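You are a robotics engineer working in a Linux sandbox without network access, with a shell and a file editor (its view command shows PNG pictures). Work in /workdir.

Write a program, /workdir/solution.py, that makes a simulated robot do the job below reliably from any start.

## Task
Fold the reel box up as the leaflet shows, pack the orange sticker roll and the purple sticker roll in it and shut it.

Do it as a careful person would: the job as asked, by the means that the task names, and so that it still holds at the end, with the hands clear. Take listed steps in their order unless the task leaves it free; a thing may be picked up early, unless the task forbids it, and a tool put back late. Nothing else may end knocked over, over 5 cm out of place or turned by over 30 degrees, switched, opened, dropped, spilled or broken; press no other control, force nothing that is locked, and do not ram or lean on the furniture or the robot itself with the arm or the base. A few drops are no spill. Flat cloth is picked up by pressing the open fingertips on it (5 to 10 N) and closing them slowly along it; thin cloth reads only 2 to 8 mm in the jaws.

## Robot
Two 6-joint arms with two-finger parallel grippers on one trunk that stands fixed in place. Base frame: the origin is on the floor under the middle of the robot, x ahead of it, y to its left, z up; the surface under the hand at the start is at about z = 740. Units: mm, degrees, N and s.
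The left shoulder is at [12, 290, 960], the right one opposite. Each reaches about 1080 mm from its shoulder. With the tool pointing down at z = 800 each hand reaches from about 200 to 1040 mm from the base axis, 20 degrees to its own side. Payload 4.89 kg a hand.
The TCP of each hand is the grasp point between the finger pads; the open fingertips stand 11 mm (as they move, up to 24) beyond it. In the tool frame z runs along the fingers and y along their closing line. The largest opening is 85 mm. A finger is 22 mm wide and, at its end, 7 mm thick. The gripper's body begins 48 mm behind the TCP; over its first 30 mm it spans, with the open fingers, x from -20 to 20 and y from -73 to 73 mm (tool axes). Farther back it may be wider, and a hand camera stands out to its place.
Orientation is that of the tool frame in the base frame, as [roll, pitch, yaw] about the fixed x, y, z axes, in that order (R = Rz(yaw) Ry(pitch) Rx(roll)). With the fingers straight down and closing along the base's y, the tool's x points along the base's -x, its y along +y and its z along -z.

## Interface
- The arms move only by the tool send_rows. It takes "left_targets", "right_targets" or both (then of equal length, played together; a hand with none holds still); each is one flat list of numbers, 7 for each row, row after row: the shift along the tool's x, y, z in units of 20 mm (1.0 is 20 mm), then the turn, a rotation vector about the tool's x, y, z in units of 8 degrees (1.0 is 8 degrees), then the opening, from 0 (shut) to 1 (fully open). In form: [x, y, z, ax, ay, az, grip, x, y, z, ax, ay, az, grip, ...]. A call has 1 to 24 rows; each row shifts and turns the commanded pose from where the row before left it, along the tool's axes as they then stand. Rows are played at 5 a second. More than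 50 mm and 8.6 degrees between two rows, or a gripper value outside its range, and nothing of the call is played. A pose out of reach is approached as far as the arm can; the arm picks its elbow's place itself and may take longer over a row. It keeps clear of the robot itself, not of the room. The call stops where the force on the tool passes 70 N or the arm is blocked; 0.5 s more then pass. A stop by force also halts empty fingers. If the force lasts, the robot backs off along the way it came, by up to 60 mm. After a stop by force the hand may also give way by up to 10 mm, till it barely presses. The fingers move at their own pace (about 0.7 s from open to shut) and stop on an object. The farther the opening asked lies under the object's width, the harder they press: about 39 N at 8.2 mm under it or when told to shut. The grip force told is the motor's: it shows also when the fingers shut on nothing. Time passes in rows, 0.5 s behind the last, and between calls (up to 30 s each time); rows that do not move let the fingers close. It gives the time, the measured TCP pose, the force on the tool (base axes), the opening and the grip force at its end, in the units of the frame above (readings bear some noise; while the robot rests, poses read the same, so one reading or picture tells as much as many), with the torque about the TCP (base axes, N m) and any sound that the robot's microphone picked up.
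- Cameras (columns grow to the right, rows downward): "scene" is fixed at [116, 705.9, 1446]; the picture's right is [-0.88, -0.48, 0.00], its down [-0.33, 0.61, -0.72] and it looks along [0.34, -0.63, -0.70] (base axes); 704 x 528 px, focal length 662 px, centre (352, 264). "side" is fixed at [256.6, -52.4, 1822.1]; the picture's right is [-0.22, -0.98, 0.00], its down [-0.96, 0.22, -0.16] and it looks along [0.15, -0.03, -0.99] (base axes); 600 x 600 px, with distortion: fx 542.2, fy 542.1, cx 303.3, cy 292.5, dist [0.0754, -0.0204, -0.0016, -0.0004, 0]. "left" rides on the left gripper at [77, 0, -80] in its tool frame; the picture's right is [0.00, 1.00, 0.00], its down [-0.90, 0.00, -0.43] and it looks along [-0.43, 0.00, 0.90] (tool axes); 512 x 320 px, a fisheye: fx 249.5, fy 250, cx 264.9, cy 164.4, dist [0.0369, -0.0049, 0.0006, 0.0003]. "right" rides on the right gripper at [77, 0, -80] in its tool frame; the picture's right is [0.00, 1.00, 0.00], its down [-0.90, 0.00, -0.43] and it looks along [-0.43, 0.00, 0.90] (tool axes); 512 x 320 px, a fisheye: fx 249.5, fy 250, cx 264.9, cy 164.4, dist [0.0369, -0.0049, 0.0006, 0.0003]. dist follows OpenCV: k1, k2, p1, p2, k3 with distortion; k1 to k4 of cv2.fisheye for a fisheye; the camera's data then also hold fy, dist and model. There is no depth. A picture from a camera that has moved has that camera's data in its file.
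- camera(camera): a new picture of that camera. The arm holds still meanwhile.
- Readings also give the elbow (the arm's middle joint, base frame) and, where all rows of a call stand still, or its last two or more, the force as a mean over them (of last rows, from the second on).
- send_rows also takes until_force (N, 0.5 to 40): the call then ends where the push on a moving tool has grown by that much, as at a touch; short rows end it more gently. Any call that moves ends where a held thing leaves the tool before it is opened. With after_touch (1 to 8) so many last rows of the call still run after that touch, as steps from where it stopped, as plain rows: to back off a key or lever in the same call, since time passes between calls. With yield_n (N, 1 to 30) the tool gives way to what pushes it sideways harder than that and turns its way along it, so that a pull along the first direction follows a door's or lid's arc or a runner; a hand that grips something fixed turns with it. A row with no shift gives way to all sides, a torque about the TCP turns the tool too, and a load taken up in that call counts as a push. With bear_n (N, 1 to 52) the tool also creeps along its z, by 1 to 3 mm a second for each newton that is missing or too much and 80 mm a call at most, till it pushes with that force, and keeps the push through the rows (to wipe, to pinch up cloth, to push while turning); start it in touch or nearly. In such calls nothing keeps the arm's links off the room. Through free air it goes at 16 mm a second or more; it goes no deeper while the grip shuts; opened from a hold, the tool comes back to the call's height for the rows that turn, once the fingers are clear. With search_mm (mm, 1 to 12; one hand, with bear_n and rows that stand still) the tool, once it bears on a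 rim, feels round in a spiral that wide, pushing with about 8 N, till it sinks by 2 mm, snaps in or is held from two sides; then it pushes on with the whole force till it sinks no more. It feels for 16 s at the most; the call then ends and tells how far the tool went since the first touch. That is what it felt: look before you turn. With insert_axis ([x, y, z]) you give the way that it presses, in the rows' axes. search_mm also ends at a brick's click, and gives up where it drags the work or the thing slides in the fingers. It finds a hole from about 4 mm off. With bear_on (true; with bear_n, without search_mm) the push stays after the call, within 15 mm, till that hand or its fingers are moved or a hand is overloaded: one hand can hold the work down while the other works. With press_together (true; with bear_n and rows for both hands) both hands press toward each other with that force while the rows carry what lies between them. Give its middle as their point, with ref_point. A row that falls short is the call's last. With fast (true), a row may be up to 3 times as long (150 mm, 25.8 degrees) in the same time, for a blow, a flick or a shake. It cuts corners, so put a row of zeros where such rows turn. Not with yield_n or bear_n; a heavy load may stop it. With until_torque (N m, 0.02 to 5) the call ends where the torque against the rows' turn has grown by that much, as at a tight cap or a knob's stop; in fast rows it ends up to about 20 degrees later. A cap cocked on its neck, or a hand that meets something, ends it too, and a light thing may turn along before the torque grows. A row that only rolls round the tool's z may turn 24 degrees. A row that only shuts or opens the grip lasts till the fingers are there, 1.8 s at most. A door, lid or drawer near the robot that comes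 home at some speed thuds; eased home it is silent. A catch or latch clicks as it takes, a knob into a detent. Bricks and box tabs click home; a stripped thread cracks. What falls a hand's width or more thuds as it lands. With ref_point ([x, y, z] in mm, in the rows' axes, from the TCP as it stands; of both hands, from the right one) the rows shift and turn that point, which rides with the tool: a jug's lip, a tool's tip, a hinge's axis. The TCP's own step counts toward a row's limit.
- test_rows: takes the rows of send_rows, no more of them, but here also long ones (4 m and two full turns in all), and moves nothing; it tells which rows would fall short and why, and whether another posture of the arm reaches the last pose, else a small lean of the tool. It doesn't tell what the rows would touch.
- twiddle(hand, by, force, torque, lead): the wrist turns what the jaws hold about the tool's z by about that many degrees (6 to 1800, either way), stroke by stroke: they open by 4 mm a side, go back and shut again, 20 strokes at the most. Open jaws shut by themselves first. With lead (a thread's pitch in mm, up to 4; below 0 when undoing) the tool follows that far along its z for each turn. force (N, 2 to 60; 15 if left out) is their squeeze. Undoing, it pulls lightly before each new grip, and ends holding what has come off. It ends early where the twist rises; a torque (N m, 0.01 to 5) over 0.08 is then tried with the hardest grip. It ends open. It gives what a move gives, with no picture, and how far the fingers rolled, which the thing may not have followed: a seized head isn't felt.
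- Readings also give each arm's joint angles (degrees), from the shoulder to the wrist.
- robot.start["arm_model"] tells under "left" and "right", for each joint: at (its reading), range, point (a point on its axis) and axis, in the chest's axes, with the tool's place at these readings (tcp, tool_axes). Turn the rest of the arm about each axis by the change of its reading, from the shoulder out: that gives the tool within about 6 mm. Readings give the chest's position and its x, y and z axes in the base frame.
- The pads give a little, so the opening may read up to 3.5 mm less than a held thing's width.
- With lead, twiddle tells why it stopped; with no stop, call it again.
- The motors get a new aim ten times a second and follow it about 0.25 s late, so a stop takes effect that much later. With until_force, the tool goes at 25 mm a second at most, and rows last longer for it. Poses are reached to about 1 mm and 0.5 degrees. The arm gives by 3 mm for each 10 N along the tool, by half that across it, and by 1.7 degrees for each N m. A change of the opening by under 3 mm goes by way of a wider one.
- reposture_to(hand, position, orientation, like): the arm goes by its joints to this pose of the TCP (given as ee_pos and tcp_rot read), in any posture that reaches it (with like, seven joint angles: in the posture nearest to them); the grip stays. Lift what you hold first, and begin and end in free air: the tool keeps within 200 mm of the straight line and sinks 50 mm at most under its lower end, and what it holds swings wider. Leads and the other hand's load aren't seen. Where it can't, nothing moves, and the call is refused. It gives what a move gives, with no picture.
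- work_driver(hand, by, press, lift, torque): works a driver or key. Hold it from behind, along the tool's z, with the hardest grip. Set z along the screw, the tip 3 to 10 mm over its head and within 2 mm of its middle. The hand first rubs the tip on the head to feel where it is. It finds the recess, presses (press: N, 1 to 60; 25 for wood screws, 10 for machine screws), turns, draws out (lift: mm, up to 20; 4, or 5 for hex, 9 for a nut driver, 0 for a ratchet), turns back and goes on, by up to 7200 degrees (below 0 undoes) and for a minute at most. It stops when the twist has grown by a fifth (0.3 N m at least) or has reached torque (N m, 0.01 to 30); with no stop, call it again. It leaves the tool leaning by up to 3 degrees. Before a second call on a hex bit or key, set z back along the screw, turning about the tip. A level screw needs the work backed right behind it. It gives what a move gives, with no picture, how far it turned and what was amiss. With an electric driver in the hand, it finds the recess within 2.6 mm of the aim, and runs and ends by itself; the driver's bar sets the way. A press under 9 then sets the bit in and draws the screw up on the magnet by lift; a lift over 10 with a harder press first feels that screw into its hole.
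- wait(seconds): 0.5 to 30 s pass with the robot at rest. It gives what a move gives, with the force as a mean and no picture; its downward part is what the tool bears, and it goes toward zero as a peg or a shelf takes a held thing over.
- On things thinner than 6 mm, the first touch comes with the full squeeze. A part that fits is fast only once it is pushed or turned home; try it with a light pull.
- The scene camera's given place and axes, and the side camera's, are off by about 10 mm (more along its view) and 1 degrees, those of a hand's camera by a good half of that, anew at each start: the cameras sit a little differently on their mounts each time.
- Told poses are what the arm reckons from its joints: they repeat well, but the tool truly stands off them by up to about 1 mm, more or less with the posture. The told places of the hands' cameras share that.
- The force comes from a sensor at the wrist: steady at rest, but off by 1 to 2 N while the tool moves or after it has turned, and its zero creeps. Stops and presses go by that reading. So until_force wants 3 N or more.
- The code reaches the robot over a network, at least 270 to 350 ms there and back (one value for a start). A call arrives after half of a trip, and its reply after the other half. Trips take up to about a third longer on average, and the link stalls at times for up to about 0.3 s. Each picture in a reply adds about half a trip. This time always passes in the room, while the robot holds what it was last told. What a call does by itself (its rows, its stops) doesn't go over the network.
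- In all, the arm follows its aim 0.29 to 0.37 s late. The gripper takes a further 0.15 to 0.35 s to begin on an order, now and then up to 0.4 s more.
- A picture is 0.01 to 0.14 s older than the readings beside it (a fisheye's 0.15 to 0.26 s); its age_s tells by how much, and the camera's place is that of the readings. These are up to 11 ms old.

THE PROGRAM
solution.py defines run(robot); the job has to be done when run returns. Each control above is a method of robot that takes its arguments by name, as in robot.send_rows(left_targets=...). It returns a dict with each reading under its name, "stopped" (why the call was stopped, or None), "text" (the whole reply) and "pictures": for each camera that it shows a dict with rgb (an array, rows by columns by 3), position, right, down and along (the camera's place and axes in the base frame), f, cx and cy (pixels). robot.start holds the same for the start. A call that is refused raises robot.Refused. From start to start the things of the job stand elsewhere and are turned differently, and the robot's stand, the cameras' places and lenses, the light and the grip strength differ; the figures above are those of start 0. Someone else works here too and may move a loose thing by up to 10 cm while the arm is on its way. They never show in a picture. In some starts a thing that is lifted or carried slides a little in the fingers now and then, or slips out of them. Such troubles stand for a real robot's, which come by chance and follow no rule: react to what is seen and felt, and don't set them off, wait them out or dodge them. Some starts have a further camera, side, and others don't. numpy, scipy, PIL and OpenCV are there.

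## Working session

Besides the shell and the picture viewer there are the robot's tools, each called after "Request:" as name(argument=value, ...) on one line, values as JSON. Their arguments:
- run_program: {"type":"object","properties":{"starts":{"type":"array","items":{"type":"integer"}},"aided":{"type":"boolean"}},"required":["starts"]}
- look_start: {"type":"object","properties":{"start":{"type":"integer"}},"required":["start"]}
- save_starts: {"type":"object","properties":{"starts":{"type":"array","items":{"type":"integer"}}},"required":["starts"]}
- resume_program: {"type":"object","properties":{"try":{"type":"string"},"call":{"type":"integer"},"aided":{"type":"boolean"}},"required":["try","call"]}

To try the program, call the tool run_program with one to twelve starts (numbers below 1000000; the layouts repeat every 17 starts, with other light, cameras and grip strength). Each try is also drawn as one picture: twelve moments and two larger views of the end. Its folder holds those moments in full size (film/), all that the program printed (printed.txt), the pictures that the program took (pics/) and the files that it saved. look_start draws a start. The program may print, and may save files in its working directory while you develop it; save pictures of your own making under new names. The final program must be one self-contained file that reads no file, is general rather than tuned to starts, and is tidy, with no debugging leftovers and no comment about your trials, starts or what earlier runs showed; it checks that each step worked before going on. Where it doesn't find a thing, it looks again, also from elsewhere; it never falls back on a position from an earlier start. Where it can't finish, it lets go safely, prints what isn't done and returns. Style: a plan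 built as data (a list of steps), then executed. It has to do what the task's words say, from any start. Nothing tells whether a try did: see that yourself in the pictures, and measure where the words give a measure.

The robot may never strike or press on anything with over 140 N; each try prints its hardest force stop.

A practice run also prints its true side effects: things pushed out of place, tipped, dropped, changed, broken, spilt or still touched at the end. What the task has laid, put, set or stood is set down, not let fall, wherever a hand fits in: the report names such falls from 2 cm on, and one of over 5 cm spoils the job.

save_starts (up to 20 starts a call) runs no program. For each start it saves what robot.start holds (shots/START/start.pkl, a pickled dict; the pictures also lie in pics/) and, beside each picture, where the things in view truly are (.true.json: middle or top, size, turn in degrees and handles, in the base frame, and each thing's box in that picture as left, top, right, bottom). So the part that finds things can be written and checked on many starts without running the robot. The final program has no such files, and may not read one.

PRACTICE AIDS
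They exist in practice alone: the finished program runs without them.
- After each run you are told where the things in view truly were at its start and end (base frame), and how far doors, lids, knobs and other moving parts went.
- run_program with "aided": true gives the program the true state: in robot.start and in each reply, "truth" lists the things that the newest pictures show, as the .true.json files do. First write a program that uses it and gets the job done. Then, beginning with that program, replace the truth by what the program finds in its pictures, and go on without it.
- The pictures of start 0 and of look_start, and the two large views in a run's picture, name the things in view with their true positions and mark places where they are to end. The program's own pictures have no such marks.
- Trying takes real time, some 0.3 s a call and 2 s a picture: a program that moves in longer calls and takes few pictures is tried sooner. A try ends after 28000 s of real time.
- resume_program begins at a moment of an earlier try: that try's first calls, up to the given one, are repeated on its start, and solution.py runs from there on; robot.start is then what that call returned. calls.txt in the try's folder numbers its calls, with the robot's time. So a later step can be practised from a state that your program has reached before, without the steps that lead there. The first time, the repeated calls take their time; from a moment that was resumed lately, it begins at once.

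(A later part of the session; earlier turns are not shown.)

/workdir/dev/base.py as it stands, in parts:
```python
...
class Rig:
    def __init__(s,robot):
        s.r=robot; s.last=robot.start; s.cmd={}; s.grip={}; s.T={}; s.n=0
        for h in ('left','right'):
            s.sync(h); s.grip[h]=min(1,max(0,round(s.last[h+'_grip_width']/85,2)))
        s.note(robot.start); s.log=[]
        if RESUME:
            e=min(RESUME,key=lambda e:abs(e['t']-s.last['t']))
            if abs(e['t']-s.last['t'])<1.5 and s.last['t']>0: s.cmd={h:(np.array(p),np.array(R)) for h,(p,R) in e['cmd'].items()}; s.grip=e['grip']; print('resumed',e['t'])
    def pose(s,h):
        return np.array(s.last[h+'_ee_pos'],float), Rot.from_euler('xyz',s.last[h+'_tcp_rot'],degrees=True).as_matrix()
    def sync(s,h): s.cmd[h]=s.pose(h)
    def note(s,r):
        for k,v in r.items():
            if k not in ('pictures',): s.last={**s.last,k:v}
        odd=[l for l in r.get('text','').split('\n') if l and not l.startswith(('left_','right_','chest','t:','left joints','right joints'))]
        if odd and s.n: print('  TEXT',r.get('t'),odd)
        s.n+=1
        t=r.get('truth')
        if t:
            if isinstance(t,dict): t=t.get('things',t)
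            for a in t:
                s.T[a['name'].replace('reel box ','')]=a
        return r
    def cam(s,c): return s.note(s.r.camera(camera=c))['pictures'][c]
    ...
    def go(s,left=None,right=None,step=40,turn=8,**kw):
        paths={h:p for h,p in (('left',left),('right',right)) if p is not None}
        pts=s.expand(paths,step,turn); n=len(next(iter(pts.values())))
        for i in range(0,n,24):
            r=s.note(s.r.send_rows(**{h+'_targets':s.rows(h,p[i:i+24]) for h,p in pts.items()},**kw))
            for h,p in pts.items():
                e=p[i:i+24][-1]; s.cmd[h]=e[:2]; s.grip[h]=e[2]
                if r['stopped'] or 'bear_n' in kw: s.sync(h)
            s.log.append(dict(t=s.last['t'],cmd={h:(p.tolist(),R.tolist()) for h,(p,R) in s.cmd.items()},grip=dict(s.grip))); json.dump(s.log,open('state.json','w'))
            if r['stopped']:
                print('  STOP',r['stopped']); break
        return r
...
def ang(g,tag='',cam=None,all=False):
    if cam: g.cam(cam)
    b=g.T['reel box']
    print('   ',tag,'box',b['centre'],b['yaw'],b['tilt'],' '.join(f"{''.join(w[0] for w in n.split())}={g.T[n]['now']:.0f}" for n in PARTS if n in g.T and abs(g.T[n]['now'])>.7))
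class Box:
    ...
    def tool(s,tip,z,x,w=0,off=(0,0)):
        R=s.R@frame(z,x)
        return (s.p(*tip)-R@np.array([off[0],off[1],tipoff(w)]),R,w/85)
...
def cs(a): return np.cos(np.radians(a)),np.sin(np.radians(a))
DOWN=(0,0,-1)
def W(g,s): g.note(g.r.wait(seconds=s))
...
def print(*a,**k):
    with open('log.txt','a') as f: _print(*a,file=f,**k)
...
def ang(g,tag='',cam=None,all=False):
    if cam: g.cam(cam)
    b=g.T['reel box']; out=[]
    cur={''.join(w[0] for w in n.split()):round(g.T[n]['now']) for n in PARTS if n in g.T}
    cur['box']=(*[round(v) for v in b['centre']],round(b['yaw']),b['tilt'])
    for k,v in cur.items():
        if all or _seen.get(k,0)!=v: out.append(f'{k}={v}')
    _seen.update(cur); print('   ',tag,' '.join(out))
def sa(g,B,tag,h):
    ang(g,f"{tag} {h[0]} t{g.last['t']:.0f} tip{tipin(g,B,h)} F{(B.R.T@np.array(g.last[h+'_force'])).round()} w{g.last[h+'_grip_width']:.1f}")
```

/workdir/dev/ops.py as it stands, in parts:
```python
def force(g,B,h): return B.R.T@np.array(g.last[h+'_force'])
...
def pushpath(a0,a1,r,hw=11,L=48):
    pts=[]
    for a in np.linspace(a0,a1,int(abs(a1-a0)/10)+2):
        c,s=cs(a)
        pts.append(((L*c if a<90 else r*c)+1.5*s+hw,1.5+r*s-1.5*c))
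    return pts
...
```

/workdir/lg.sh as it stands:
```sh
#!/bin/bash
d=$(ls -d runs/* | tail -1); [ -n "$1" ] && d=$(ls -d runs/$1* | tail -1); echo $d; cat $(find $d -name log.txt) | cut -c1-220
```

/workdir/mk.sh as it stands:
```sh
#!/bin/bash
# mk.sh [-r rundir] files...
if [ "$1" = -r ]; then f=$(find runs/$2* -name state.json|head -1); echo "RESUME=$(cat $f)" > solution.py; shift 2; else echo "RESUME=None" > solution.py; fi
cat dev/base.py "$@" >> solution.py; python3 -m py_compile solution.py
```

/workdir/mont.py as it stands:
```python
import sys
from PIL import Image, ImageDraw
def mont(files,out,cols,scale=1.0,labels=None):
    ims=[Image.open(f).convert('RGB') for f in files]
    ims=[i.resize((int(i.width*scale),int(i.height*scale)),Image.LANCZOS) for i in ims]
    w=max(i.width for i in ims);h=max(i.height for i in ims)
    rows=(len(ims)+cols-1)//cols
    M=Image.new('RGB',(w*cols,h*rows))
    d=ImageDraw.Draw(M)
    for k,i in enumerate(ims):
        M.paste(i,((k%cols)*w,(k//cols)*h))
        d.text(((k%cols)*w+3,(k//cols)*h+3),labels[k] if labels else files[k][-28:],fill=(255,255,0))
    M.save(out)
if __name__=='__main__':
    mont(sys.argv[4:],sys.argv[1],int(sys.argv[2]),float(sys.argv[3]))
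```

View /tmp/m.png

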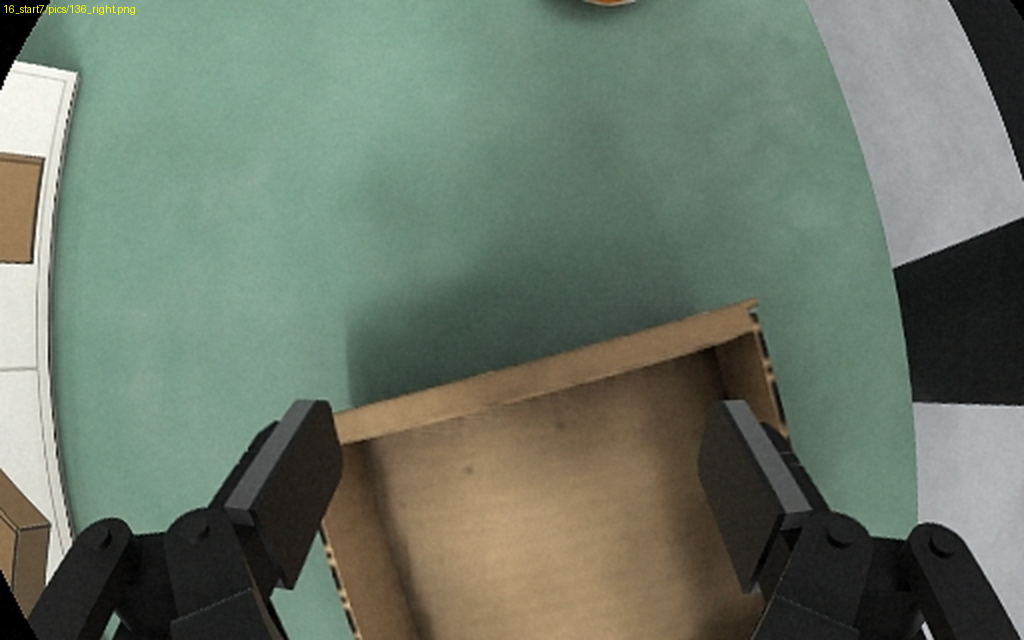

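```bash
cd /workdir; tail -4 runs/016_start7/calls.txt; python3 - <<'EOF'
s=open('dev/base.py').read()
s=s.replace("if l and not l.startswith(('left_',","if l and not l.startswith(('taken','left_',")
open('dev/base.py','w').write(s)
EOF
cat > dev/e7.py <<'EOF'
def lift(g,B,wk,T,out,L,N=14,a_end=48):
    f0=force(g,B,wk)@out; u=L+11-3; z=-1
    for k in range(4):
        g.go(**{wk:[T(u,z)]},step=5); f=force(g,B,wk)@out-f0
        if f>N-2.5: break
        u-=(N-f)/2.5
    pen=L+11-u; pts=[]; print('pen',pen,f)
    for a in np.arange(8,a_end+1,8):
        c,s=cs(a); pts.append((L*c+1.5*s+11-pen*np.interp(a,[0,20,60],[1,1,.3]),1.5+L*s-1.5*c-np.interp(a,[0,30,60],[1,2.5,4])))
    g.go(**{wk:[T(*p) for p in pts]}); sa(g,B,'up',wk)
    return force(g,B,wk)@out-f0
def flap(g,B,o,out,X,L,over,wait,wk):
    o=np.array(o,float); out=np.array(out,float)
    T=lambda u,z:B.tool(o+out*u+[0,0,z],DOWN,X)
    g.go(**{wk:[T(L+18,90),T(L+18,15)]}); g.cam(wk)
    g.go(**{wk:[T(L+18,-1)]},step=6)
    for k in range(3):
        if lift(g,B,wk,T,out,L)>3: break
        g.go(**{wk:[T(L+18,40),T(L+18,-1)]})
    g.go(**{wk:[T(*p) for p in pushpath(60,over[0],L-6,L=L)]}); sa(g,B,'over',wk)
    for a in over[1:]:
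        g.go(**{wk:[T(*pushpath(a,a,L-6,L=L)[0])]}); sa(g,B,'over',wk)
    W(g,wait); ang(g)
    g.go(**{wk:[T(*p) for p in pushpath(140,70,L-6,L=L)[::2]]+[T(40,90)]}); ang(g,'rel')
def run(robot):
    g=Rig(robot); B=Box(440,71,8.4)
    H=lambda x,y,z:B.tool((x,y,z),(0,.45,-1),(0,-1,0))
    g.go(left=[B.tool((0,300,200),DOWN,(0,1,0))])
    g.go(right=[B.tool((0,0,150),DOWN,(0,-1,0)),H(-25,160,100),H(-25,160,15)]); g.go(right=[H(-25,160,-10)],step=6)
    flap(g,B,(69.5,215,0),(1,0,0),(-1,0,0),36.7,(130,140),5,'left')
    g.go(right=[H(-25,160,20),H(25,160,20)]); g.go(right=[H(25,160,-10)],step=6)
    flap(g,B,(-69.5,215,0),(-1,0,0),(-1,0,0),36.7,(130,140),5,'left')
    g.go(right=[H(25,160,20),H(0,180,20)]); g.go(right=[H(0,180,-10)],step=6)
    flap(g,B,(0,275,0),(0,1,0),(0,1,0),39,(140,155,165,175,185),10,'left')
    g.go(right=[H(0,180,100)]); g.cam('left'); ang(g,'end','scene',True)
EOF
./mk.sh -r 016 dev/ops.py dev/e7.py
```

```text
101 230.7 s send_rows
102 241.6 s wait
103 245.9 s send_rows
104 246.2 s camera
```

Request:
resume_program(try="016_start7", call=104, aided=true)

```text
start 7: the program ran to its end; ended at 387 s after 72 calls; force stops 1, the hardest at 70 N; side effects: none; picture: runs/017_start7/film.png
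truly, at the start (base frame, mm): reel box middle [437.0, 64.0, 741.0], turned 9.0 degrees; sticker roll middle [389.0, -202.0, 750.0], turned 72.0 degrees; reel box inside top [437.0, 65.0, 743.0], turned 9.0 degrees; sticker roll middle [595.0, -358.0, 750.0], turned 42.0 degrees; reel box right side middle [534.0, 79.0, 741.0], turned to -0.0 degrees (shut 90.0, open 0.0); reel box right back ear middle [519.0, 180.0, 741.0], turned to 0.0 degrees (shut 90.0, open 0.0); reel box right front ear middle [550.0, -25.0, 741.0], turned to -0.0 degrees (shut 90.0, open 0.0); reel box back wall middle [422.0, 166.0, 741.0], turned to -0.0 degrees (shut 90.0, open 0.0); reel box front wall middle [453.0, -39.0, 741.0], turned to -0.0 degrees (shut 90.0, open 0.0); reel box right lid wing middle [493.0, 279.0, 741.0], turned to 0.0 degrees (shut 90.0, open 0.0); reel box wall top middle [457.0, -66.0, 741.0], turned to -0.0 degrees (shut 90.0, open 0.0); reel box inner wall middle [461.0, -92.0, 741.0], turned to 0.0 degrees (shut 90.0, open 0.0); reel box left side middle [340.0, 49.0, 741.0], turned to -0.0 degrees (shut 90.0, open 0.0); reel box lid middle [407.0, 262.0, 741.0], turned to 0.0 degrees (shut 90.0, open 0.0); leaflet middle [830.0, -30.0, 873.0], turned -86.0 degrees; reel box left back ear middle [325.0, 150.0, 741.0], turned to 0.0 degrees (shut 90.0, open 0.0)
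truly, at the end (base frame, mm): reel box middle [456.0, 82.0, 742.0], turned 6.0 degrees; sticker roll middle [389.0, -202.0, 750.0], turned 72.0 degrees; sticker roll middle [595.0, -358.0, 750.0], turned 42.0 degrees; reel box lid flap middle [425.0, 375.0, 742.0], turned to 0.0 degrees (shut 90.0, open 0.0); reel box right back ear middle [494.0, 163.0, 765.0], turned to 88.9 degrees (shut 90.0, open 0.0); reel box back wall middle [445.0, 185.0, 742.0], turned to 0.0 degrees (shut 90.0, open 0.0); reel box lid middle [434.0, 282.0, 742.0], turned to -0.0 degrees (shut 90.0, open 0.0); reel box left back ear middle [402.0, 152.0, 765.0], turned to 90.1 degrees (shut 90.0, open 0.0); reel box right lid wing middle [522.0, 294.0, 742.0], turned to 0.2 degrees (shut 90.0, open 0.0); reel box left lid wing middle [347.0, 276.0, 742.0], turned to -0.0 degrees (shut 90.0, open 0.0); reel box right side middle [529.0, 90.0, 766.0], turned to 91.4 degrees (shut 90.0, open 0.0); reel box left side middle [383.0, 74.0, 766.0], turned to 91.2 degrees (shut 90.0, open 0.0); reel box wall top middle [464.0, 6.0, 789.0], turned to 90.9 degrees (shut 90.0, open 0.0); reel box inner wall middle [464.0, 10.0, 766.0], turned to 88.2 degrees (shut 90.0, open 0.0); reel box front wall middle [464.0, 3.0, 766.0], turned to 89.4 degrees (shut 90.0, open 0.0); leaflet middle [830.0, -30.0, 873.0], turned -86.0 degrees
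truly, parts that move: reel box right side turns from 90 (shut) to 0 (open) degrees: -0 at the start, -0 to 91.4 on the way, 91.4 at the end; reel box right back ear turns from 90 (shut) to 0 (open) degrees: 0 at the start, 0 to 89.1 on the way, 88.9 at the end; reel box right front ear turns from 90 (shut) to 0 (open) degrees: -0 at the start, -0 to -0 on the way, -0 at the end; reel box back wall turns from 90 (shut) to 0 (open) degrees: -0 at the start, -0 to 0.4 on the way, 0 at the end; reel box front wall turns from 90 (shut) to 0 (open) degrees: -0 at the start, -0 to 90.5 on the way, 89.4 at the end; reel box right lid wing turns from 90 (shut) to 0 (open) degrees: 0 at the start, 0 to 0.3 on the way, 0.2 at the end; reel box wall top turns from 90 (shut) to 0 (open) degrees: -0 at the start, -0 to 91 on the way, 90.9 at the end; reel box inner wall turns from 90 (shut) to 0 (open) degrees: 0 at the start, 0 to 108.7 on the way, 88.2 at the end
```

```bash
cd /workdir; ./lg.sh; tail -2 runs/017_start7/calls.txt
```

```text
runs/017_start7
resumed 245.9
pen 3.0 25.881771988456347
    up l t264 tip[104.5 195.6   5. ] F[ 1.  1. -0.] w0.0 ls=91 rs=91 lbe=90 rbe=89 fw=89 wt=91 iw=88 box=(436, 68, 741, 11, 0)
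    over l t267 tip[ 61.7 196.1   6.8] F[ 1.  1. -0.] w0.0 
    over l t268 tip[ 58.1 196.1   3.4] F[ 1.  0. -0.] w0.0 
     
    rel 
  TEXT 282.6 ['stops so far: 1, the hardest at 70 N', 'stopped in row 8 (left hand): the force on the tool passed its limit at 70 N (the readings are from after the stop); the commanded pose is now the measured one']
  STOP stopped in row 8 (left hand): the force on the tool passed its limit at 70 N (the readings are from after the stop); the commanded pose is now the measured one
  TEXT 284.7 ['stops so far: 1, the hardest at 70 N']
  TEXT 286.1 ['stops so far: 1, the hardest at 70 N']
  TEXT 287.4 ['stops so far: 1, the hardest at 70 N']
  TEXT 288.7 ['stops so far: 1, the hardest at 70 N']
  TEXT 289.9 ['stops so far: 1, the hardest at 70 N']
pen 20.481103881016455 4.376637853421536
  TEXT 292.1 ['stops so far: 1, the hardest at 70 N']
    up l t292 tip[-95.2 212.1  24.4] F[ 0.  1. -0.] w0.0 box=(449, 82, 742, 10, 0)
  TEXT 293.8 ['stops so far: 1, the hardest at 70 N']
  TEXT 295.2 ['stops so far: 1, the hardest at 70 N']
  TEXT 296.6 ['stops so far: 1, the hardest at 70 N']
  TEXT 298.0 ['stops so far: 1, the hardest at 70 N']
  TEXT 299.5 ['stops so far: 1, the hardest at 70 N']
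pen 24.88106742039571 0.38110063032895414
  TEXT 301.7 ['stops so far: 1, the hardest at 70 N']
    up l t302 tip[-93.3 212.6  26. ] F[ 0.  1. -1.] w0.0 box=(456, 82, 742, 6, 0)
  TEXT 303.3 ['stops so far: 1, the hardest at 70 N']
  TEXT 304.8 ['stops so far: 1, the hardest at 70 N']
  TEXT 306.3 ['stops so far: 1, the hardest at 70 N']
  TEXT 307.8 ['stops so far: 1, the hardest at 70 N']
  TEXT 309.2 ['stops so far: 1, the hardest at 70 N']
pen 24.96020920703274 0.366492327472713
  TEXT 311.4 ['stops so far: 1, the hardest at 70 N']
    up l t311 tip[-93.8 212.8  26.9] F[ 0.  0. -1.] w0.0 
  TEXT 313.0 ['stops so far: 1, the hardest at 70 N']
  TEXT 315.9 ['stops so far: 1, the hardest at 70 N']
    over l t316 tip[-62.2 213.1  31. ] F[ 0.  0. -0.] w0.0 
  TEXT 317.1 ['stops so far: 1, the hardest at 70 N']
    over l t317 tip[-58.3 212.4  28. ] F[ 0.  0. -0.] w0.0 
  TEXT 323.0 ['stops so far: 1, the hardest at 70 N']
     
  TEXT 325.5 ['stops so far: 1, the hardest at 70 N']
    rel 
  TEXT 326.9 ['stops so far: 1, the hardest at 70 N']
  TEXT 328.9 ['stops so far: 1, the hardest at 70 N']
  TEXT 332.7 ['stops so far: 1, the hardest at 70 N']
  TEXT 334.8 ['stops so far: 1, the hardest at 70 N']
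  TEXT 336.2 ['stops so far: 1, the hardest at 70 N']
  TEXT 337.6 ['stops so far: 1, the hardest at 70 N']
  TEXT 338.9 ['stops so far: 1, the hardest at 70 N']
  TEXT 340.3 ['stops so far: 1, the hardest at 70 N']
pen 25.074410920524766 -0.04382490856872323
  TEXT 342.4 ['stops so far: 1, the hardest at 70 N']
    up l t342 tip[ -0.  298.4  31.7] F[ 0. -2.  1.] w0.0 
  TEXT 344.1 ['stops so far: 1, the hardest at 70 N']
  TEXT 345.5 ['stops so far: 1, the hardest at 70 N']
  TEXT 346.9 ['stops so far: 1, the hardest at 70 N']
  TEXT 348.3 ['stops so far: 1, the hardest at 70 N']
  TEXT 349.6 ['stops so far: 1, the hardest at 70 N']
pen 24.859540392931347 0.3001125865862859
  TEXT 351.8 ['stops so far: 1, the hardest at 70 N']
    up l t352 tip[  0.1 298.7  31.6] F[ 0. -2.  2.] w0.0 
  TEXT 353.4 ['stops so far: 1, the hardest at 70 N']
  TEXT 354.9 ['stops so far: 1, the hardest at 70 N']
  TEXT 356.2 ['stops so far: 1, the hardest at 70 N']
  TEXT 357.7 ['stops so far: 1, the hardest at 70 N']
  TEXT 359.1 ['stops so far: 1, the hardest at 70 N']
pen 24.64866692937481 0.28550428373004477
  TEXT 361.2 ['stops so far: 1, the hardest at 70 N']
    up l t361 tip[ -0.1 299.   31.8] F[-0. -2.  2.] w0.0 
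  TEXT 362.8 ['stops so far: 1, the hardest at 70 N']
  TEXT 365.8 ['stops so far: 1, the hardest at 70 N']
    over l t366 tip[ -0.3 260.1  29.4] F[ 0. -2.  2.] w0.0 
  TEXT 367.0 ['stops so far: 1, the hardest at 70 N']
    over l t367 tip[ -0.3 254.   22.2] F[ 0. -2.  3.] w0.0 
  TEXT 368.1 ['stops so far: 1, the hardest at 70 N']
    over l t368 tip[ -0.  252.6  16.9] F[-1. -2.  3.] w0.0 
  TEXT 369.4 ['stops so far: 1, the hardest at 70 N']
    over l t369 tip[  0.1 251.   11.4] F[ 0. -3.  3.] w0.0 
  TEXT 370.6 ['stops so far: 1, the hardest at 70 N']
    over l t371 tip[ -0.6 250.3   6. ] F[ 0. -2.  2.] w0.0 
  TEXT 381.5 ['stops so far: 1, the hardest at 70 N']
     
  TEXT 383.8 ['stops so far: 1, the hardest at 70 N']
    rel 
  TEXT 385.5 ['stops so far: 1, the hardest at 70 N']
    end ls=91 rs=91 lbe=90 rbe=89 fw=89 wt=91 iw=88 bw=0 l=0 llw=0 rlw=0 lf=0 box=(456, 82, 742, 6, 0)
175 385.9 s camera
176 386.6 s camera
```

```bash
cd /workdir; python3 - <<'EOF'
s=open('dev/base.py').read()
s=s.replace("if l and not l.startswith(('taken',","if l and not l.startswith(('stops so far','stopped in','taken',")
s=s.replace("if r['stopped'] or 'bear_n' in kw: s.sync(h)","if r['stopped'] or 'bear_n' in kw or 'short by' in r['text']: s.sync(h)")
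s=s.replace("print('resumed',e['t'])","""print('resumed',e['t'])
            for h in ('left','right'):
                if np.linalg.norm(s.last[h+'_force'])<4 and np.linalg.norm(s.cmd[h][0]-s.pose(h)[0])>3: s.sync(h)""")
open('dev/base.py','w').write(s)
EOF
./mk.sh -r 016 dev/ops.py dev/e7.py
```

```text
(no output)
```

Request:
resume_program(try="016_start7", call=104, aided=true)

```text
start 7: the program ran to its end; ended at 347 s after 45 calls; force stops 0; side effects: none; picture: runs/018_start7/film.png
truly, at the start (base frame, mm): reel box middle [437.0, 64.0, 741.0], turned 9.0 degrees; sticker roll middle [389.0, -202.0, 750.0], turned 72.0 degrees; reel box inside top [437.0, 65.0, 743.0], turned 9.0 degrees; sticker roll middle [595.0, -358.0, 750.0], turned 42.0 degrees; reel box right side middle [534.0, 79.0, 741.0], turned to -0.0 degrees (shut 90.0, open 0.0); reel box right back ear middle [519.0, 180.0, 741.0], turned to 0.0 degrees (shut 90.0, open 0.0); reel box right front ear middle [550.0, -25.0, 741.0], turned to -0.0 degrees (shut 90.0, open 0.0); reel box back wall middle [422.0, 166.0, 741.0], turned to -0.0 degrees (shut 90.0, open 0.0); reel box front wall middle [453.0, -39.0, 741.0], turned to -0.0 degrees (shut 90.0, open 0.0); reel box right lid wing middle [493.0, 279.0, 741.0], turned to 0.0 degrees (shut 90.0, open 0.0); reel box wall top middle [457.0, -66.0, 741.0], turned to -0.0 degrees (shut 90.0, open 0.0); reel box inner wall middle [461.0, -92.0, 741.0], turned to 0.0 degrees (shut 90.0, open 0.0); reel box left side middle [340.0, 49.0, 741.0], turned to -0.0 degrees (shut 90.0, open 0.0); reel box lid middle [407.0, 262.0, 741.0], turned to 0.0 degrees (shut 90.0, open 0.0); leaflet middle [830.0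, -30.0, 873.0], turned -86.0 degrees; reel box left back ear middle [325.0, 150.0, 741.0], turned to 0.0 degrees (shut 90.0, open 0.0)
truly, at the end (base frame, mm): reel box middle [442.0, 72.0, 742.0], turned 8.0 degrees; sticker roll middle [389.0, -202.0, 750.0], turned 72.0 degrees; reel box inside top [442.0, 73.0, 743.0], turned 8.0 degrees; sticker roll middle [595.0, -358.0, 750.0], turned 42.0 degrees; reel box lid flap middle [404.0, 339.0, 760.0], turned to 103.4 degrees (shut 90.0, open 0.0); reel box lid middle [414.0, 271.0, 741.0], turned to 0.1 degrees (shut 90.0, open 0.0); reel box left lid wing middle [340.0, 264.0, 759.0], turned to 75.5 degrees (shut 90.0, open 0.0); reel box right lid wing middle [486.0, 284.0, 760.0], turned to 80.1 degrees (shut 90.0, open 0.0); reel box back wall middle [428.0, 174.0, 742.0], turned to -0.1 degrees (shut 90.0, open 0.0); reel box left back ear middle [385.0, 140.0, 765.0], turned to 90.1 degrees (shut 90.0, open 0.0); reel box right back ear middle [477.0, 153.0, 765.0], turned to 88.9 degrees (shut 90.0, open 0.0); reel box left side middle [369.0, 61.0, 766.0], turned to 91.1 degrees (shut 90.0, open 0.0); reel box right side middle [514.0, 82.0, 766.0], turned to 91.3 degrees (shut 90.0, open 0.0); reel box wall top middle [452.0, -4.0, 789.0], turned to 90.9 degrees (shut 90.0, open 0.0); reel box front wall middle [453.0, -7.0, 766.0], turned to 89.4 degrees (shut 90.0, open 0.0)
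truly, parts that move: reel box right side turns from 90 (shut) to 0 (open) degrees: -0 at the start, -0 to 91.4 on the way, 91.3 at the end; reel box right back ear turns from 90 (shut) to 0 (open) degrees: 0 at the start, 0 to 89 on the way, 88.9 at the end; reel box right front ear turns from 90 (shut) to 0 (open) degrees: -0 at the start, -0 to -0 on the way, -0 at the end; reel box back wall turns from 90 (shut) to 0 (open) degrees: -0 at the start, -0.2 to -0 on the way, -0.1 at the end; reel box front wall turns from 90 (shut) to 0 (open) degrees: -0 at the start, -0 to 89.4 on the way, 89.4 at the end; reel box right lid wing turns from 90 (shut) to 0 (open) degrees: 0 at the start, 0 to 137.4 on the way, 80.1 at the end; reel box wall top turns from 90 (shut) to 0 (open) degrees: -0 at the start, -0 to 90.9 on the way, 90.9 at the end; reel box inner wall turns from 90 (shut) to 0 (open) degrees: 0 at the start, 0 to 88.3 on the way, 88.3 at the end
```

```bash
cd /workdir; ./lg.sh | head -50; tail -2 runs/018_start7/calls.txt
```

```text
runs/018_start7
resumed 245.9
pen 3.0 16.020311395169653
    up l t264 tip[110.  217.5  27. ] F[13.  6.  4.] w0.0 ls=91 rs=91 lbe=90 rbe=89 fw=89 wt=91 iw=88 rlw=43 box=(441, 72, 742, 9, 0)
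    over l t267 tip[ 62.7 215.7  26.9] F[2. 0. 4.] w0.0 rlw=127
    over l t268 tip[ 58.8 215.6  23.5] F[3. 0. 3.] w0.0 rlw=136
     llw=1 rlw=137
    rel rlw=80
  TEXT 285.6 ["left hand out of reach, approached as far as the arm can: row 3 (row 3: the arm would meet the robot's body; short by 4.0 mm and 0.0 degrees)"]
pen 3.0 12.051183272594825
    up l t289 tip[-104.4  215.7   24.2] F[ 0.  1. -1.] w0.0 llw=0 box=(443, 72, 742, 8, 0)
  TEXT 290.9 ["left hand out of reach, approached as far as the arm can: row 3 (row 3: the arm would meet the robot's body; short by 4.0 mm and 0.0 degrees)"]
pen 5.395271543626592 13.900299343445337
    up l t296 tip[-107.8  215.7   24.1] F[-11.   3.   1.] w0.0 llw=34 box=(442, 73, 742, 8, 0)
    over l t299 tip[-56.3 215.2  36.3] F[ 8.  2. 24.] w0.0 llw=117
    over l t300 tip[-58.  214.8  25.1] F[-2.  0.  4.] w0.0 llw=129
     llw=130
    rel llw=76
pen 4.128489055007293 16.658984459582854
    up l t323 tip[ -0.7 314.5  28.9] F[-1.  7.  7.] w0.0 lf=46 box=(442, 72, 742, 8, 0)
    over l t326 tip[ -0.6 262.2  25. ] F[ 1. -1.  4.] w0.0 lf=138
    over l t328 tip[ -0.8 256.8  17.9] F[-0. -1.  4.] w0.0 lf=152
    over l t329 tip[ -0.8 254.6  12.7] F[-1. -2.  4.] w0.0 lf=162
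    over l t330 tip[ -0.4 253.3   7.3] F[ 1. -2.  4.] w0.0 lf=171
    over l t331 tip[ -0.6 253.    6.4] F[-1.  0. 20.] w0.0 lf=172
     
    rel lf=103
    end ls=91 rs=91 lbe=90 rbe=89 fw=89 wt=91 iw=88 bw=0 l=0 llw=76 rlw=80 lf=103 box=(442, 72, 742, 8, 0)
148 346.4 s camera
149 346.9 s camera
```

```bash
cd /workdir; cat > dev/e8.py <<'EOF'
def run(robot):
    g=Rig(robot); B=Box(442,72,8.4); wk='left'; hd='right'
    H=lambda z:B.tool((0,-76.5,z),(0,.35,-1),(0,-1,0))
    T=lambda u,z:B.tool((0,79+11+u,z),DOWN,(0,1,0))
    A=lambda c,a,ov:T(c*cs(a)[0]+1.5*cs(a)[1],1.5+c*cs(a)[1]-ov)
    g.go(right=[H(140),H(65)],left=[T(215,90),T(215,15)]); g.go(right=[H(42)],left=[T(203,-1)],step=6); sa(g,B,'hold',hd)
    g.go(left=[T(194.5,-1)],step=5); sa(g,B,'in',wk)
    g.go(left=[A(194-a/15,a,2.5) for a in (3,6,10,15,20,25,30,35,40)]); sa(g,B,'up',wk)
    W(g,2); g.go(left=[T(215,130),T(215,20)]); sa(g,B,'rel',wk)
    for grp in ((15,20,30,40,50),(60,70,80),(90,)):
        g.go(left=[A(192,a,28) for a in grp]); sa(g,B,'up',wk)
    def P(a,r=125):
        c,s=cs(a); return T(r*c+1.5*s,49.5+r*s-1.5*c)
    for grp in ((100,110,120),(130,140),(150,),(160,),(165,),(170,),(175,),(180,),(183,)):
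        g.go(left=[P(a) for a in grp]); sa(g,B,f'{grp[-1]}',wk)
        if grp[-1] in (140,165): g.cam('right')
    W(g,10)
    g.go(left=[P(175),P(165),P(150),T(-100,200)]); sa(g,B,'rel',wk)
    g.go(right=[H(140)]); g.cam('right'); W(g,10); ang(g,'end','right',True)
EOF
./mk.sh -r 018 dev/ops.py dev/e8.py
```

```text
(no output)
```

Request:
resume_program(try="018_start7", call=149, aided=true)

```text
start 7: the program ran to its end; ended at 406 s after 26 calls; force stops 1, the hardest at 78 N; side effects: none; picture: runs/019_start7/film.png
truly, at the start (base frame, mm): reel box middle [437.0, 64.0, 741.0], turned 9.0 degrees; sticker roll middle [389.0, -202.0, 750.0], turned 72.0 degrees; reel box inside top [437.0, 65.0, 743.0], turned 9.0 degrees; sticker roll middle [595.0, -358.0, 750.0], turned 42.0 degrees; reel box right side middle [534.0, 79.0, 741.0], turned to -0.0 degrees (shut 90.0, open 0.0); reel box right back ear middle [519.0, 180.0, 741.0], turned to 0.0 degrees (shut 90.0, open 0.0); reel box right front ear middle [550.0, -25.0, 741.0], turned to -0.0 degrees (shut 90.0, open 0.0); reel box back wall middle [422.0, 166.0, 741.0], turned to -0.0 degrees (shut 90.0, open 0.0); reel box front wall middle [453.0, -39.0, 741.0], turned to -0.0 degrees (shut 90.0, open 0.0); reel box right lid wing middle [493.0, 279.0, 741.0], turned to 0.0 degrees (shut 90.0, open 0.0); reel box wall top middle [457.0, -66.0, 741.0], turned to -0.0 degrees (shut 90.0, open 0.0); reel box inner wall middle [461.0, -92.0, 741.0], turned to 0.0 degrees (shut 90.0, open 0.0); reel box left side middle [340.0, 49.0, 741.0], turned to -0.0 degrees (shut 90.0, open 0.0); reel box lid middle [407.0, 262.0, 741.0], turned to 0.0 degrees (shut 90.0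, open 0.0); leaflet middle [830.0, -30.0, 873.0], turned -86.0 degrees; reel box left back ear middle [325.0, 150.0, 741.0], turned to 0.0 degrees (shut 90.0, open 0.0)
truly, at the end (base frame, mm): reel box middle [444.0, 71.0, 741.0], turned 8.0 degrees; sticker roll middle [389.0, -202.0, 750.0], turned 72.0 degrees; reel box inside top [443.0, 72.0, 743.0], turned 8.0 degrees; sticker roll middle [595.0, -358.0, 750.0], turned 42.0 degrees; reel box wall top middle [454.0, -5.0, 790.0], turned to 87.6 degrees (shut 90.0, open 0.0); reel box front wall middle [455.0, -8.0, 766.0], turned to 89.4 degrees (shut 90.0, open 0.0); reel box inner wall middle [454.0, -1.0, 766.0], turned to 91.5 degrees (shut 90.0, open 0.0); reel box left side middle [371.0, 61.0, 766.0], turned to 91.1 degrees (shut 90.0, open 0.0); reel box right side middle [517.0, 81.0, 766.0], turned to 89.2 degrees (shut 90.0, open 0.0); reel box right back ear middle [480.0, 153.0, 766.0], turned to 88.8 degrees (shut 90.0, open 0.0); reel box left back ear middle [387.0, 139.0, 765.0], turned to 90.0 degrees (shut 90.0, open 0.0); reel box back wall middle [430.0, 172.0, 748.0], turned to 15.0 degrees (shut 90.0, open 0.0); reel box left lid wing middle [346.0, 232.0, 817.0], turned to 73.7 degrees (shut 90.0, open 0.0); reel box right lid wing middle [495.0, 253.0, 817.0], turned to 70.5 degrees (shut 90.0, open 0.0); reel box lid middle [419.0, 251.0, 802.0], turned to 25.1 degrees (shut 90.0, open 0.0); reel box lid flap middle [413.0, 292.0, 861.0], turned to 103.0 degrees (shut 90.0, open 0.0)
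truly, parts that move: reel box right side turns from 90 (shut) to 0 (open) degrees: -0 at the start, -0 to 91.4 on the way, 89.2 at the end; reel box right back ear turns from 90 (shut) to 0 (open) degrees: 0 at the start, 0 to 89 on the way, 88.8 at the end; reel box right front ear turns from 90 (shut) to 0 (open) degrees: -0 at the start, -0 to -0 on the way, -0 at the end; reel box back wall turns from 90 (shut) to 0 (open) degrees: -0 at the start, -0.2 to 49.7 on the way, 15 at the end; reel box front wall turns from 90 (shut) to 0 (open) degrees: -0 at the start, -0 to 90.7 on the way, 89.4 at the end; reel box right lid wing turns from 90 (shut) to 0 (open) degrees: 0 at the start, 0 to 137.4 on the way, 70.5 at the end; reel box wall top turns from 90 (shut) to 0 (open) degrees: -0 at the start, -0 to 90.9 on the way, 87.6 at the end; reel box inner wall turns from 90 (shut) to 0 (open) degrees: 0 at the start, 0 to 91.6 on the way, 91.5 at the end
```

```bash
cd /workdir; ./lg.sh | head -50
```

```text
runs/019_start7
resumed 346.0
    hold r t352 tip[ -0.4 -76.9  50.8] F[-4.  2. 22.] w0.0 ls=91 rs=91 lbe=90 rbe=89 fw=90 wt=91 iw=88 llw=76 rlw=80 lf=103 box=(442, 72, 742, 8, 0)
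    in l t353 tip[ -0.4 286.6   0.2] F[-0.  3.  5.] w0.0 
    up l t356 tip[ -1.  237.9 122.4] F[ 0. -0.  2.] w0.0 bw=18 l=28 box=(442, 71, 742, 8, 0)
    rel l t361 tip[ -0.8 305.3  20.6] F[-0. -2.  3.] w0.0 bw=2 l=8 box=(442, 71, 741, 8, 0)
    up l t363 tip[ -1.  214.5 120.8] F[ 0. -1.  2.] w0.0 fw=91 bw=18 l=39 lf=104 box=(443, 68, 741, 8, 0)
    up l t365 tip[ -0.6 124.2 162.7] F[ 0. -1.  2.] w0.0 bw=34 l=58 box=(443, 69, 741, 8, 0)
    up l t366 tip[ -1.   91.4 165. ] F[ 0. -1.  2.] w0.0 bw=41 l=63
    120 l t367 tip[ -0.1  36.  174.5] F[-7. 30. 45.] w0.0 rs=89 wt=90 iw=89 bw=50 l=69 llw=75 rlw=75 box=(444, 68, 747, 8, 4)
  STOP stopped in row 2 (left hand): the force on the tool passed its limit at 78 N (the readings are from after the stop); the commanded pose is now the measured one
    140 l t369 tip[  0.8  30.2 174.7] F[-0. -2.  2.] w0.0 fw=89 wt=88 iw=92 bw=12 l=23 llw=74 rlw=70 lf=103 box=(444, 69, 742, 8, 0)
    150 l t371 tip[  0.5 -16.1 112.9] F[ 0. -2.  2.] w0.0 bw=13 box=(444, 70, 741, 8, 0)
    160 l t373 tip[  0.6 -25.2  93.1] F[ 0. -1.  3.] w0.0 
    165 l t374 tip[  1.3 -28.6  85.3] F[-0.  4.  9.] w0.0 
    170 l t376 tip[  2.1 -30.7  76.8] F[-1.  7. 14.] w0.0 bw=14 l=24
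    175 l t377 tip[  2.  -31.9  68. ] F[-0. 11. 19.] w0.0 box=(444, 70, 742, 8, 0)
    180 l t378 tip[  3.2 -32.8  60.2] F[-1. 14. 24.] w0.0 bw=15 l=25 box=(444, 70, 742, 8, 1)
    183 l t379 tip[  2.2 -31.1  47.7] F[ 1. 17. 12.] w0.0 box=(444, 70, 741, 8, 0)
    rel l t393 tip[  1.1  -8.6 199.6] F[ 0. -3.  2.] w0.0 box=(444, 71, 741, 8, 0)
    end ls=91 rs=89 lbe=90 rbe=89 fw=89 wt=88 iw=92 bw=15 l=25 llw=74 rlw=70 lf=103 box=(444, 71, 741, 8, 0)
```

```bash
cd /workdir; cat > dev/e8.py <<'EOF'
def run(robot):
    g=Rig(robot); B=Box(442,72,8.4); wk='left'; hd='right'
    H=lambda z:B.tool((0,-76.5,z),(0,.35,-1),(0,-1,0))
    T=lambda u,z:B.tool((0,79+11+u,z),DOWN,(0,1,0))
    A=lambda c,a,ov:T(c*cs(a)[0]+1.5*cs(a)[1],1.5+c*cs(a)[1]-ov)
    g.go(right=[H(140),H(65)],left=[T(215,90),T(215,15)]); g.go(right=[H(40)],left=[T(203,-1)],step=6); sa(g,B,'hold',hd)
    g.go(left=[T(194.5,-1)],step=5); sa(g,B,'in',wk)
    g.go(left=[A(194.5-a/20,a,2.5) for a in (3,6,10,15,20,25,30,35,40,45)]); sa(g,B,'up',wk)
    W(g,2); g.go(left=[T(215,130),T(215,2)]); sa(g,B,'rel',wk)
    for grp in ((8,15,20,30,40),(50,60),(70,80),(90,),(100,)):
        g.go(left=[A(193,a,np.interp(a,[8,100],[26,20])) for a in grp]); sa(g,B,'up',wk)
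    def P(a):
        r=np.interp(a,[110,180],[122,132]); c,s=cs(a); return T(r*c+1.5*s,49.5+r*s-1.5*c)
    for grp in ((110,120),(130,),(140,),(150,),(160,),(165,),(170,),(175,),(180,),(183,)):
        r=g.go(left=[P(a) for a in grp]); sa(g,B,f'{grp[-1]}',wk)
        if grp[-1] in (140,165): g.cam('right')
        if np.linalg.norm(g.last['left_force'])>30: break
    W(g,10)
    g.go(left=[P(175),P(165),P(150),T(-100,200)]); sa(g,B,'rel',wk)
    g.go(right=[H(140)]); g.cam('right'); W(g,10); ang(g,'end','right',True)
EOF
./mk.sh -r 018 dev/ops.py dev/e8.py
```

```text
(no output)
```

Request:
resume_program(try="018_start7", call=149, aided=true)

```text
start 7: the program ran to its end; ended at 400 s after 21 calls; force stops 1, the hardest at 96 N; side effects: reel box lid is still touched; picture: runs/020_start7/film.png
truly, at the start (base frame, mm): reel box middle [437.0, 64.0, 741.0], turned 9.0 degrees; sticker roll middle [389.0, -202.0, 750.0], turned 72.0 degrees; reel box inside top [437.0, 65.0, 743.0], turned 9.0 degrees; sticker roll middle [595.0, -358.0, 750.0], turned 42.0 degrees; reel box right side middle [534.0, 79.0, 741.0], turned to -0.0 degrees (shut 90.0, open 0.0); reel box right back ear middle [519.0, 180.0, 741.0], turned to 0.0 degrees (shut 90.0, open 0.0); reel box right front ear middle [550.0, -25.0, 741.0], turned to -0.0 degrees (shut 90.0, open 0.0); reel box back wall middle [422.0, 166.0, 741.0], turned to -0.0 degrees (shut 90.0, open 0.0); reel box front wall middle [453.0, -39.0, 741.0], turned to -0.0 degrees (shut 90.0, open 0.0); reel box right lid wing middle [493.0, 279.0, 741.0], turned to 0.0 degrees (shut 90.0, open 0.0); reel box wall top middle [457.0, -66.0, 741.0], turned to -0.0 degrees (shut 90.0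, open 0.0); reel box inner wall middle [461.0, -92.0, 741.0], turned to 0.0 degrees (shut 90.0, open 0.0); reel box left side middle [340.0, 49.0, 741.0], turned to -0.0 degrees (shut 90.0, open 0.0); reel box lid middle [407.0, 262.0, 741.0], turned to 0.0 degrees (shut 90.0, open 0.0); leaflet middle [830.0, -30.0, 873.0], turned -86.0 degrees; reel box left back ear middle [325.0, 150.0, 741.0], turned to 0.0 degrees (shut 90.0, open 0.0)
truly, at the end (base frame, mm): reel box middle [448.0, 55.0, 741.0], turned 7.0 degrees; sticker roll middle [389.0, -202.0, 750.0], turned 72.0 degrees; reel box inside top [448.0, 57.0, 743.0], turned 7.0 degrees; sticker roll middle [595.0, -358.0, 750.0], turned 42.0 degrees; reel box lid flap middle [452.0, 25.0, 885.0], turned to 103.1 degrees (shut 90.0, open 0.0); reel box lid middle [444.0, 85.0, 845.0], turned to 40.7 degrees (shut 90.0, open 0.0); reel box left lid wing middle [368.0, 61.0, 837.0], turned to 60.8 degrees (shut 90.0, open 0.0); reel box right lid wing middle [520.0, 79.0, 836.0], turned to 74.2 degrees (shut 90.0, open 0.0); reel box wall top middle [458.0, -20.0, 790.0], turned to 84.8 degrees (shut 90.0, open 0.0); reel box inner wall middle [457.0, -16.0, 766.0], turned to 94.3 degrees (shut 90.0, open 0.0); reel box front wall middle [458.0, -23.0, 766.0], turned to 89.4 degrees (shut 90.0, open 0.0); reel box back wall middle [438.0, 134.0, 766.0], turned to 90.5 degrees (shut 90.0, open 0.0); reel box left side middle [374.0, 46.0, 766.0], turned to 89.0 degrees (shut 90.0, open 0.0); reel box right side middle [522.0, 65.0, 766.0], turned to 88.9 degrees (shut 90.0, open 0.0); reel box left back ear middle [391.0, 124.0, 766.0], turned to 90.3 degrees (shut 90.0, open 0.0); reel box right back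 ear middle [485.0, 136.0, 766.0], turned to 90.0 degrees (shut 90.0, open 0.0)
truly, parts that move: reel box right side turns from 90 (shut) to 0 (open) degrees: -0 at the start, -0 to 91.3 on the way, 88.9 at the end; reel box right back ear turns from 90 (shut) to 0 (open) degrees: 0 at the start, 0 to 90 on the way, 90 at the end; reel box right front ear turns from 90 (shut) to 0 (open) degrees: -0 at the start, -0 to -0 on the way, -0 at the end; reel box back wall turns from 90 (shut) to 0 (open) degrees: -0 at the start, -0.3 to 91.1 on the way, 90.5 at the end; reel box front wall turns from 90 (shut) to 0 (open) degrees: -0 at the start, -0 to 90.7 on the way, 89.4 at the end; reel box right lid wing turns from 90 (shut) to 0 (open) degrees: 0 at the start, 0 to 80.1 on the way, 74.2 at the end; reel box wall top turns from 90 (shut) to 0 (open) degrees: -0 at the start, -0 to 91 on the way, 84.8 at the end; reel box inner wall turns from 90 (shut) to 0 (open) degrees: 0 at the start, 0 to 94.3 on the way, 94.3 at the end
```

```bash
cd /workdir; ./lg.sh | head -50
```

```text
runs/020_start7
resumed 346.0
    hold r t352 tip[ -0.7 -77.3  50.7] F[-5.  1. 28.] w0.0 ls=91 rs=91 lbe=90 rbe=89 fw=89 wt=91 iw=88 llw=76 rlw=80 lf=103 box=(442, 72, 742, 8, 0)
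    in l t353 tip[ -0.8 286.6   0.1] F[-0.  3.  5.] w0.0 fw=90
    up l t356 tip[ -1.4 226.6 135.5] F[-0. -1.  2.] w0.0 bw=18 l=33 box=(442, 71, 743, 8, 1)
    rel l t361 tip[ -1.3 305.3   3.2] F[-0. -2.  2.] w0.0 bw=2 l=10 box=(443, 71, 741, 8, 0)
    up l t364 tip[ -0.3 239.3 102. ] F[-0. -1.  2.] w0.0 bw=16 l=30 box=(443, 71, 742, 8, 1)
    up l t366 tip[ -0.7 187.2 146.3] F[-0. -1.  2.] w0.0 bw=26 l=41 box=(443, 71, 743, 8, 1)
    up l t367 tip[ -0.6 124.7 170.2] F[-0. -1.  2.] w0.0 bw=43 l=46
    up l t368 tip[  0.2  91.6 173.8] F[-1. -1.  2.] w0.0 bw=54 box=(443, 71, 742, 8, 1)
    up l t370 tip[ -0.5  57.6 172. ] F[ 1. -1.  2.] w0.0 bw=66 box=(443, 72, 742, 8, 1)
    120 l t372 tip[ -1.3  29.8 157.7] F[ 0. -1.  3.] w0.0 bw=76 l=47 box=(443, 72, 742, 8, 0)
    130 l t373 tip[ -0.7  11.8 147. ] F[ 0. -1.  4.] w0.0 bw=84 llw=75
    140 l t374 tip[ -0.6  -1.4 149.1] F[-5. 21. 45.] w0.0 ls=90 rs=90 fw=91 l=48 llw=71 rlw=78 box=(443, 71, 747, 8, 4)
  STOP stopped in row 2 (left hand): the force on the tool passed its limit at 96 N (the readings are from after the stop); the commanded pose is now the measured one
    rel l t387 tip[  1.9  -5.4 146.2] F[-2.  3. 13.] w0.0 ls=89 rs=89 lbe=105 fw=90 wt=85 iw=94 bw=91 l=42 llw=61 rlw=74 box=(446, 69, 744, 7, 2)
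    end ls=89 rs=89 lbe=90 rbe=90 fw=89 wt=85 iw=94 bw=90 l=41 llw=61 rlw=74 lf=103 box=(448, 55, 741, 7, 0)
```

```bash
cd /workdir; python3 mont.py /tmp/m.png 2 1.5 $(ls runs/020_start7/pics/*_right.png | tail -3) $(ls runs/020_start7/film/*.png | tail -1)
```

```text
(no output)
```

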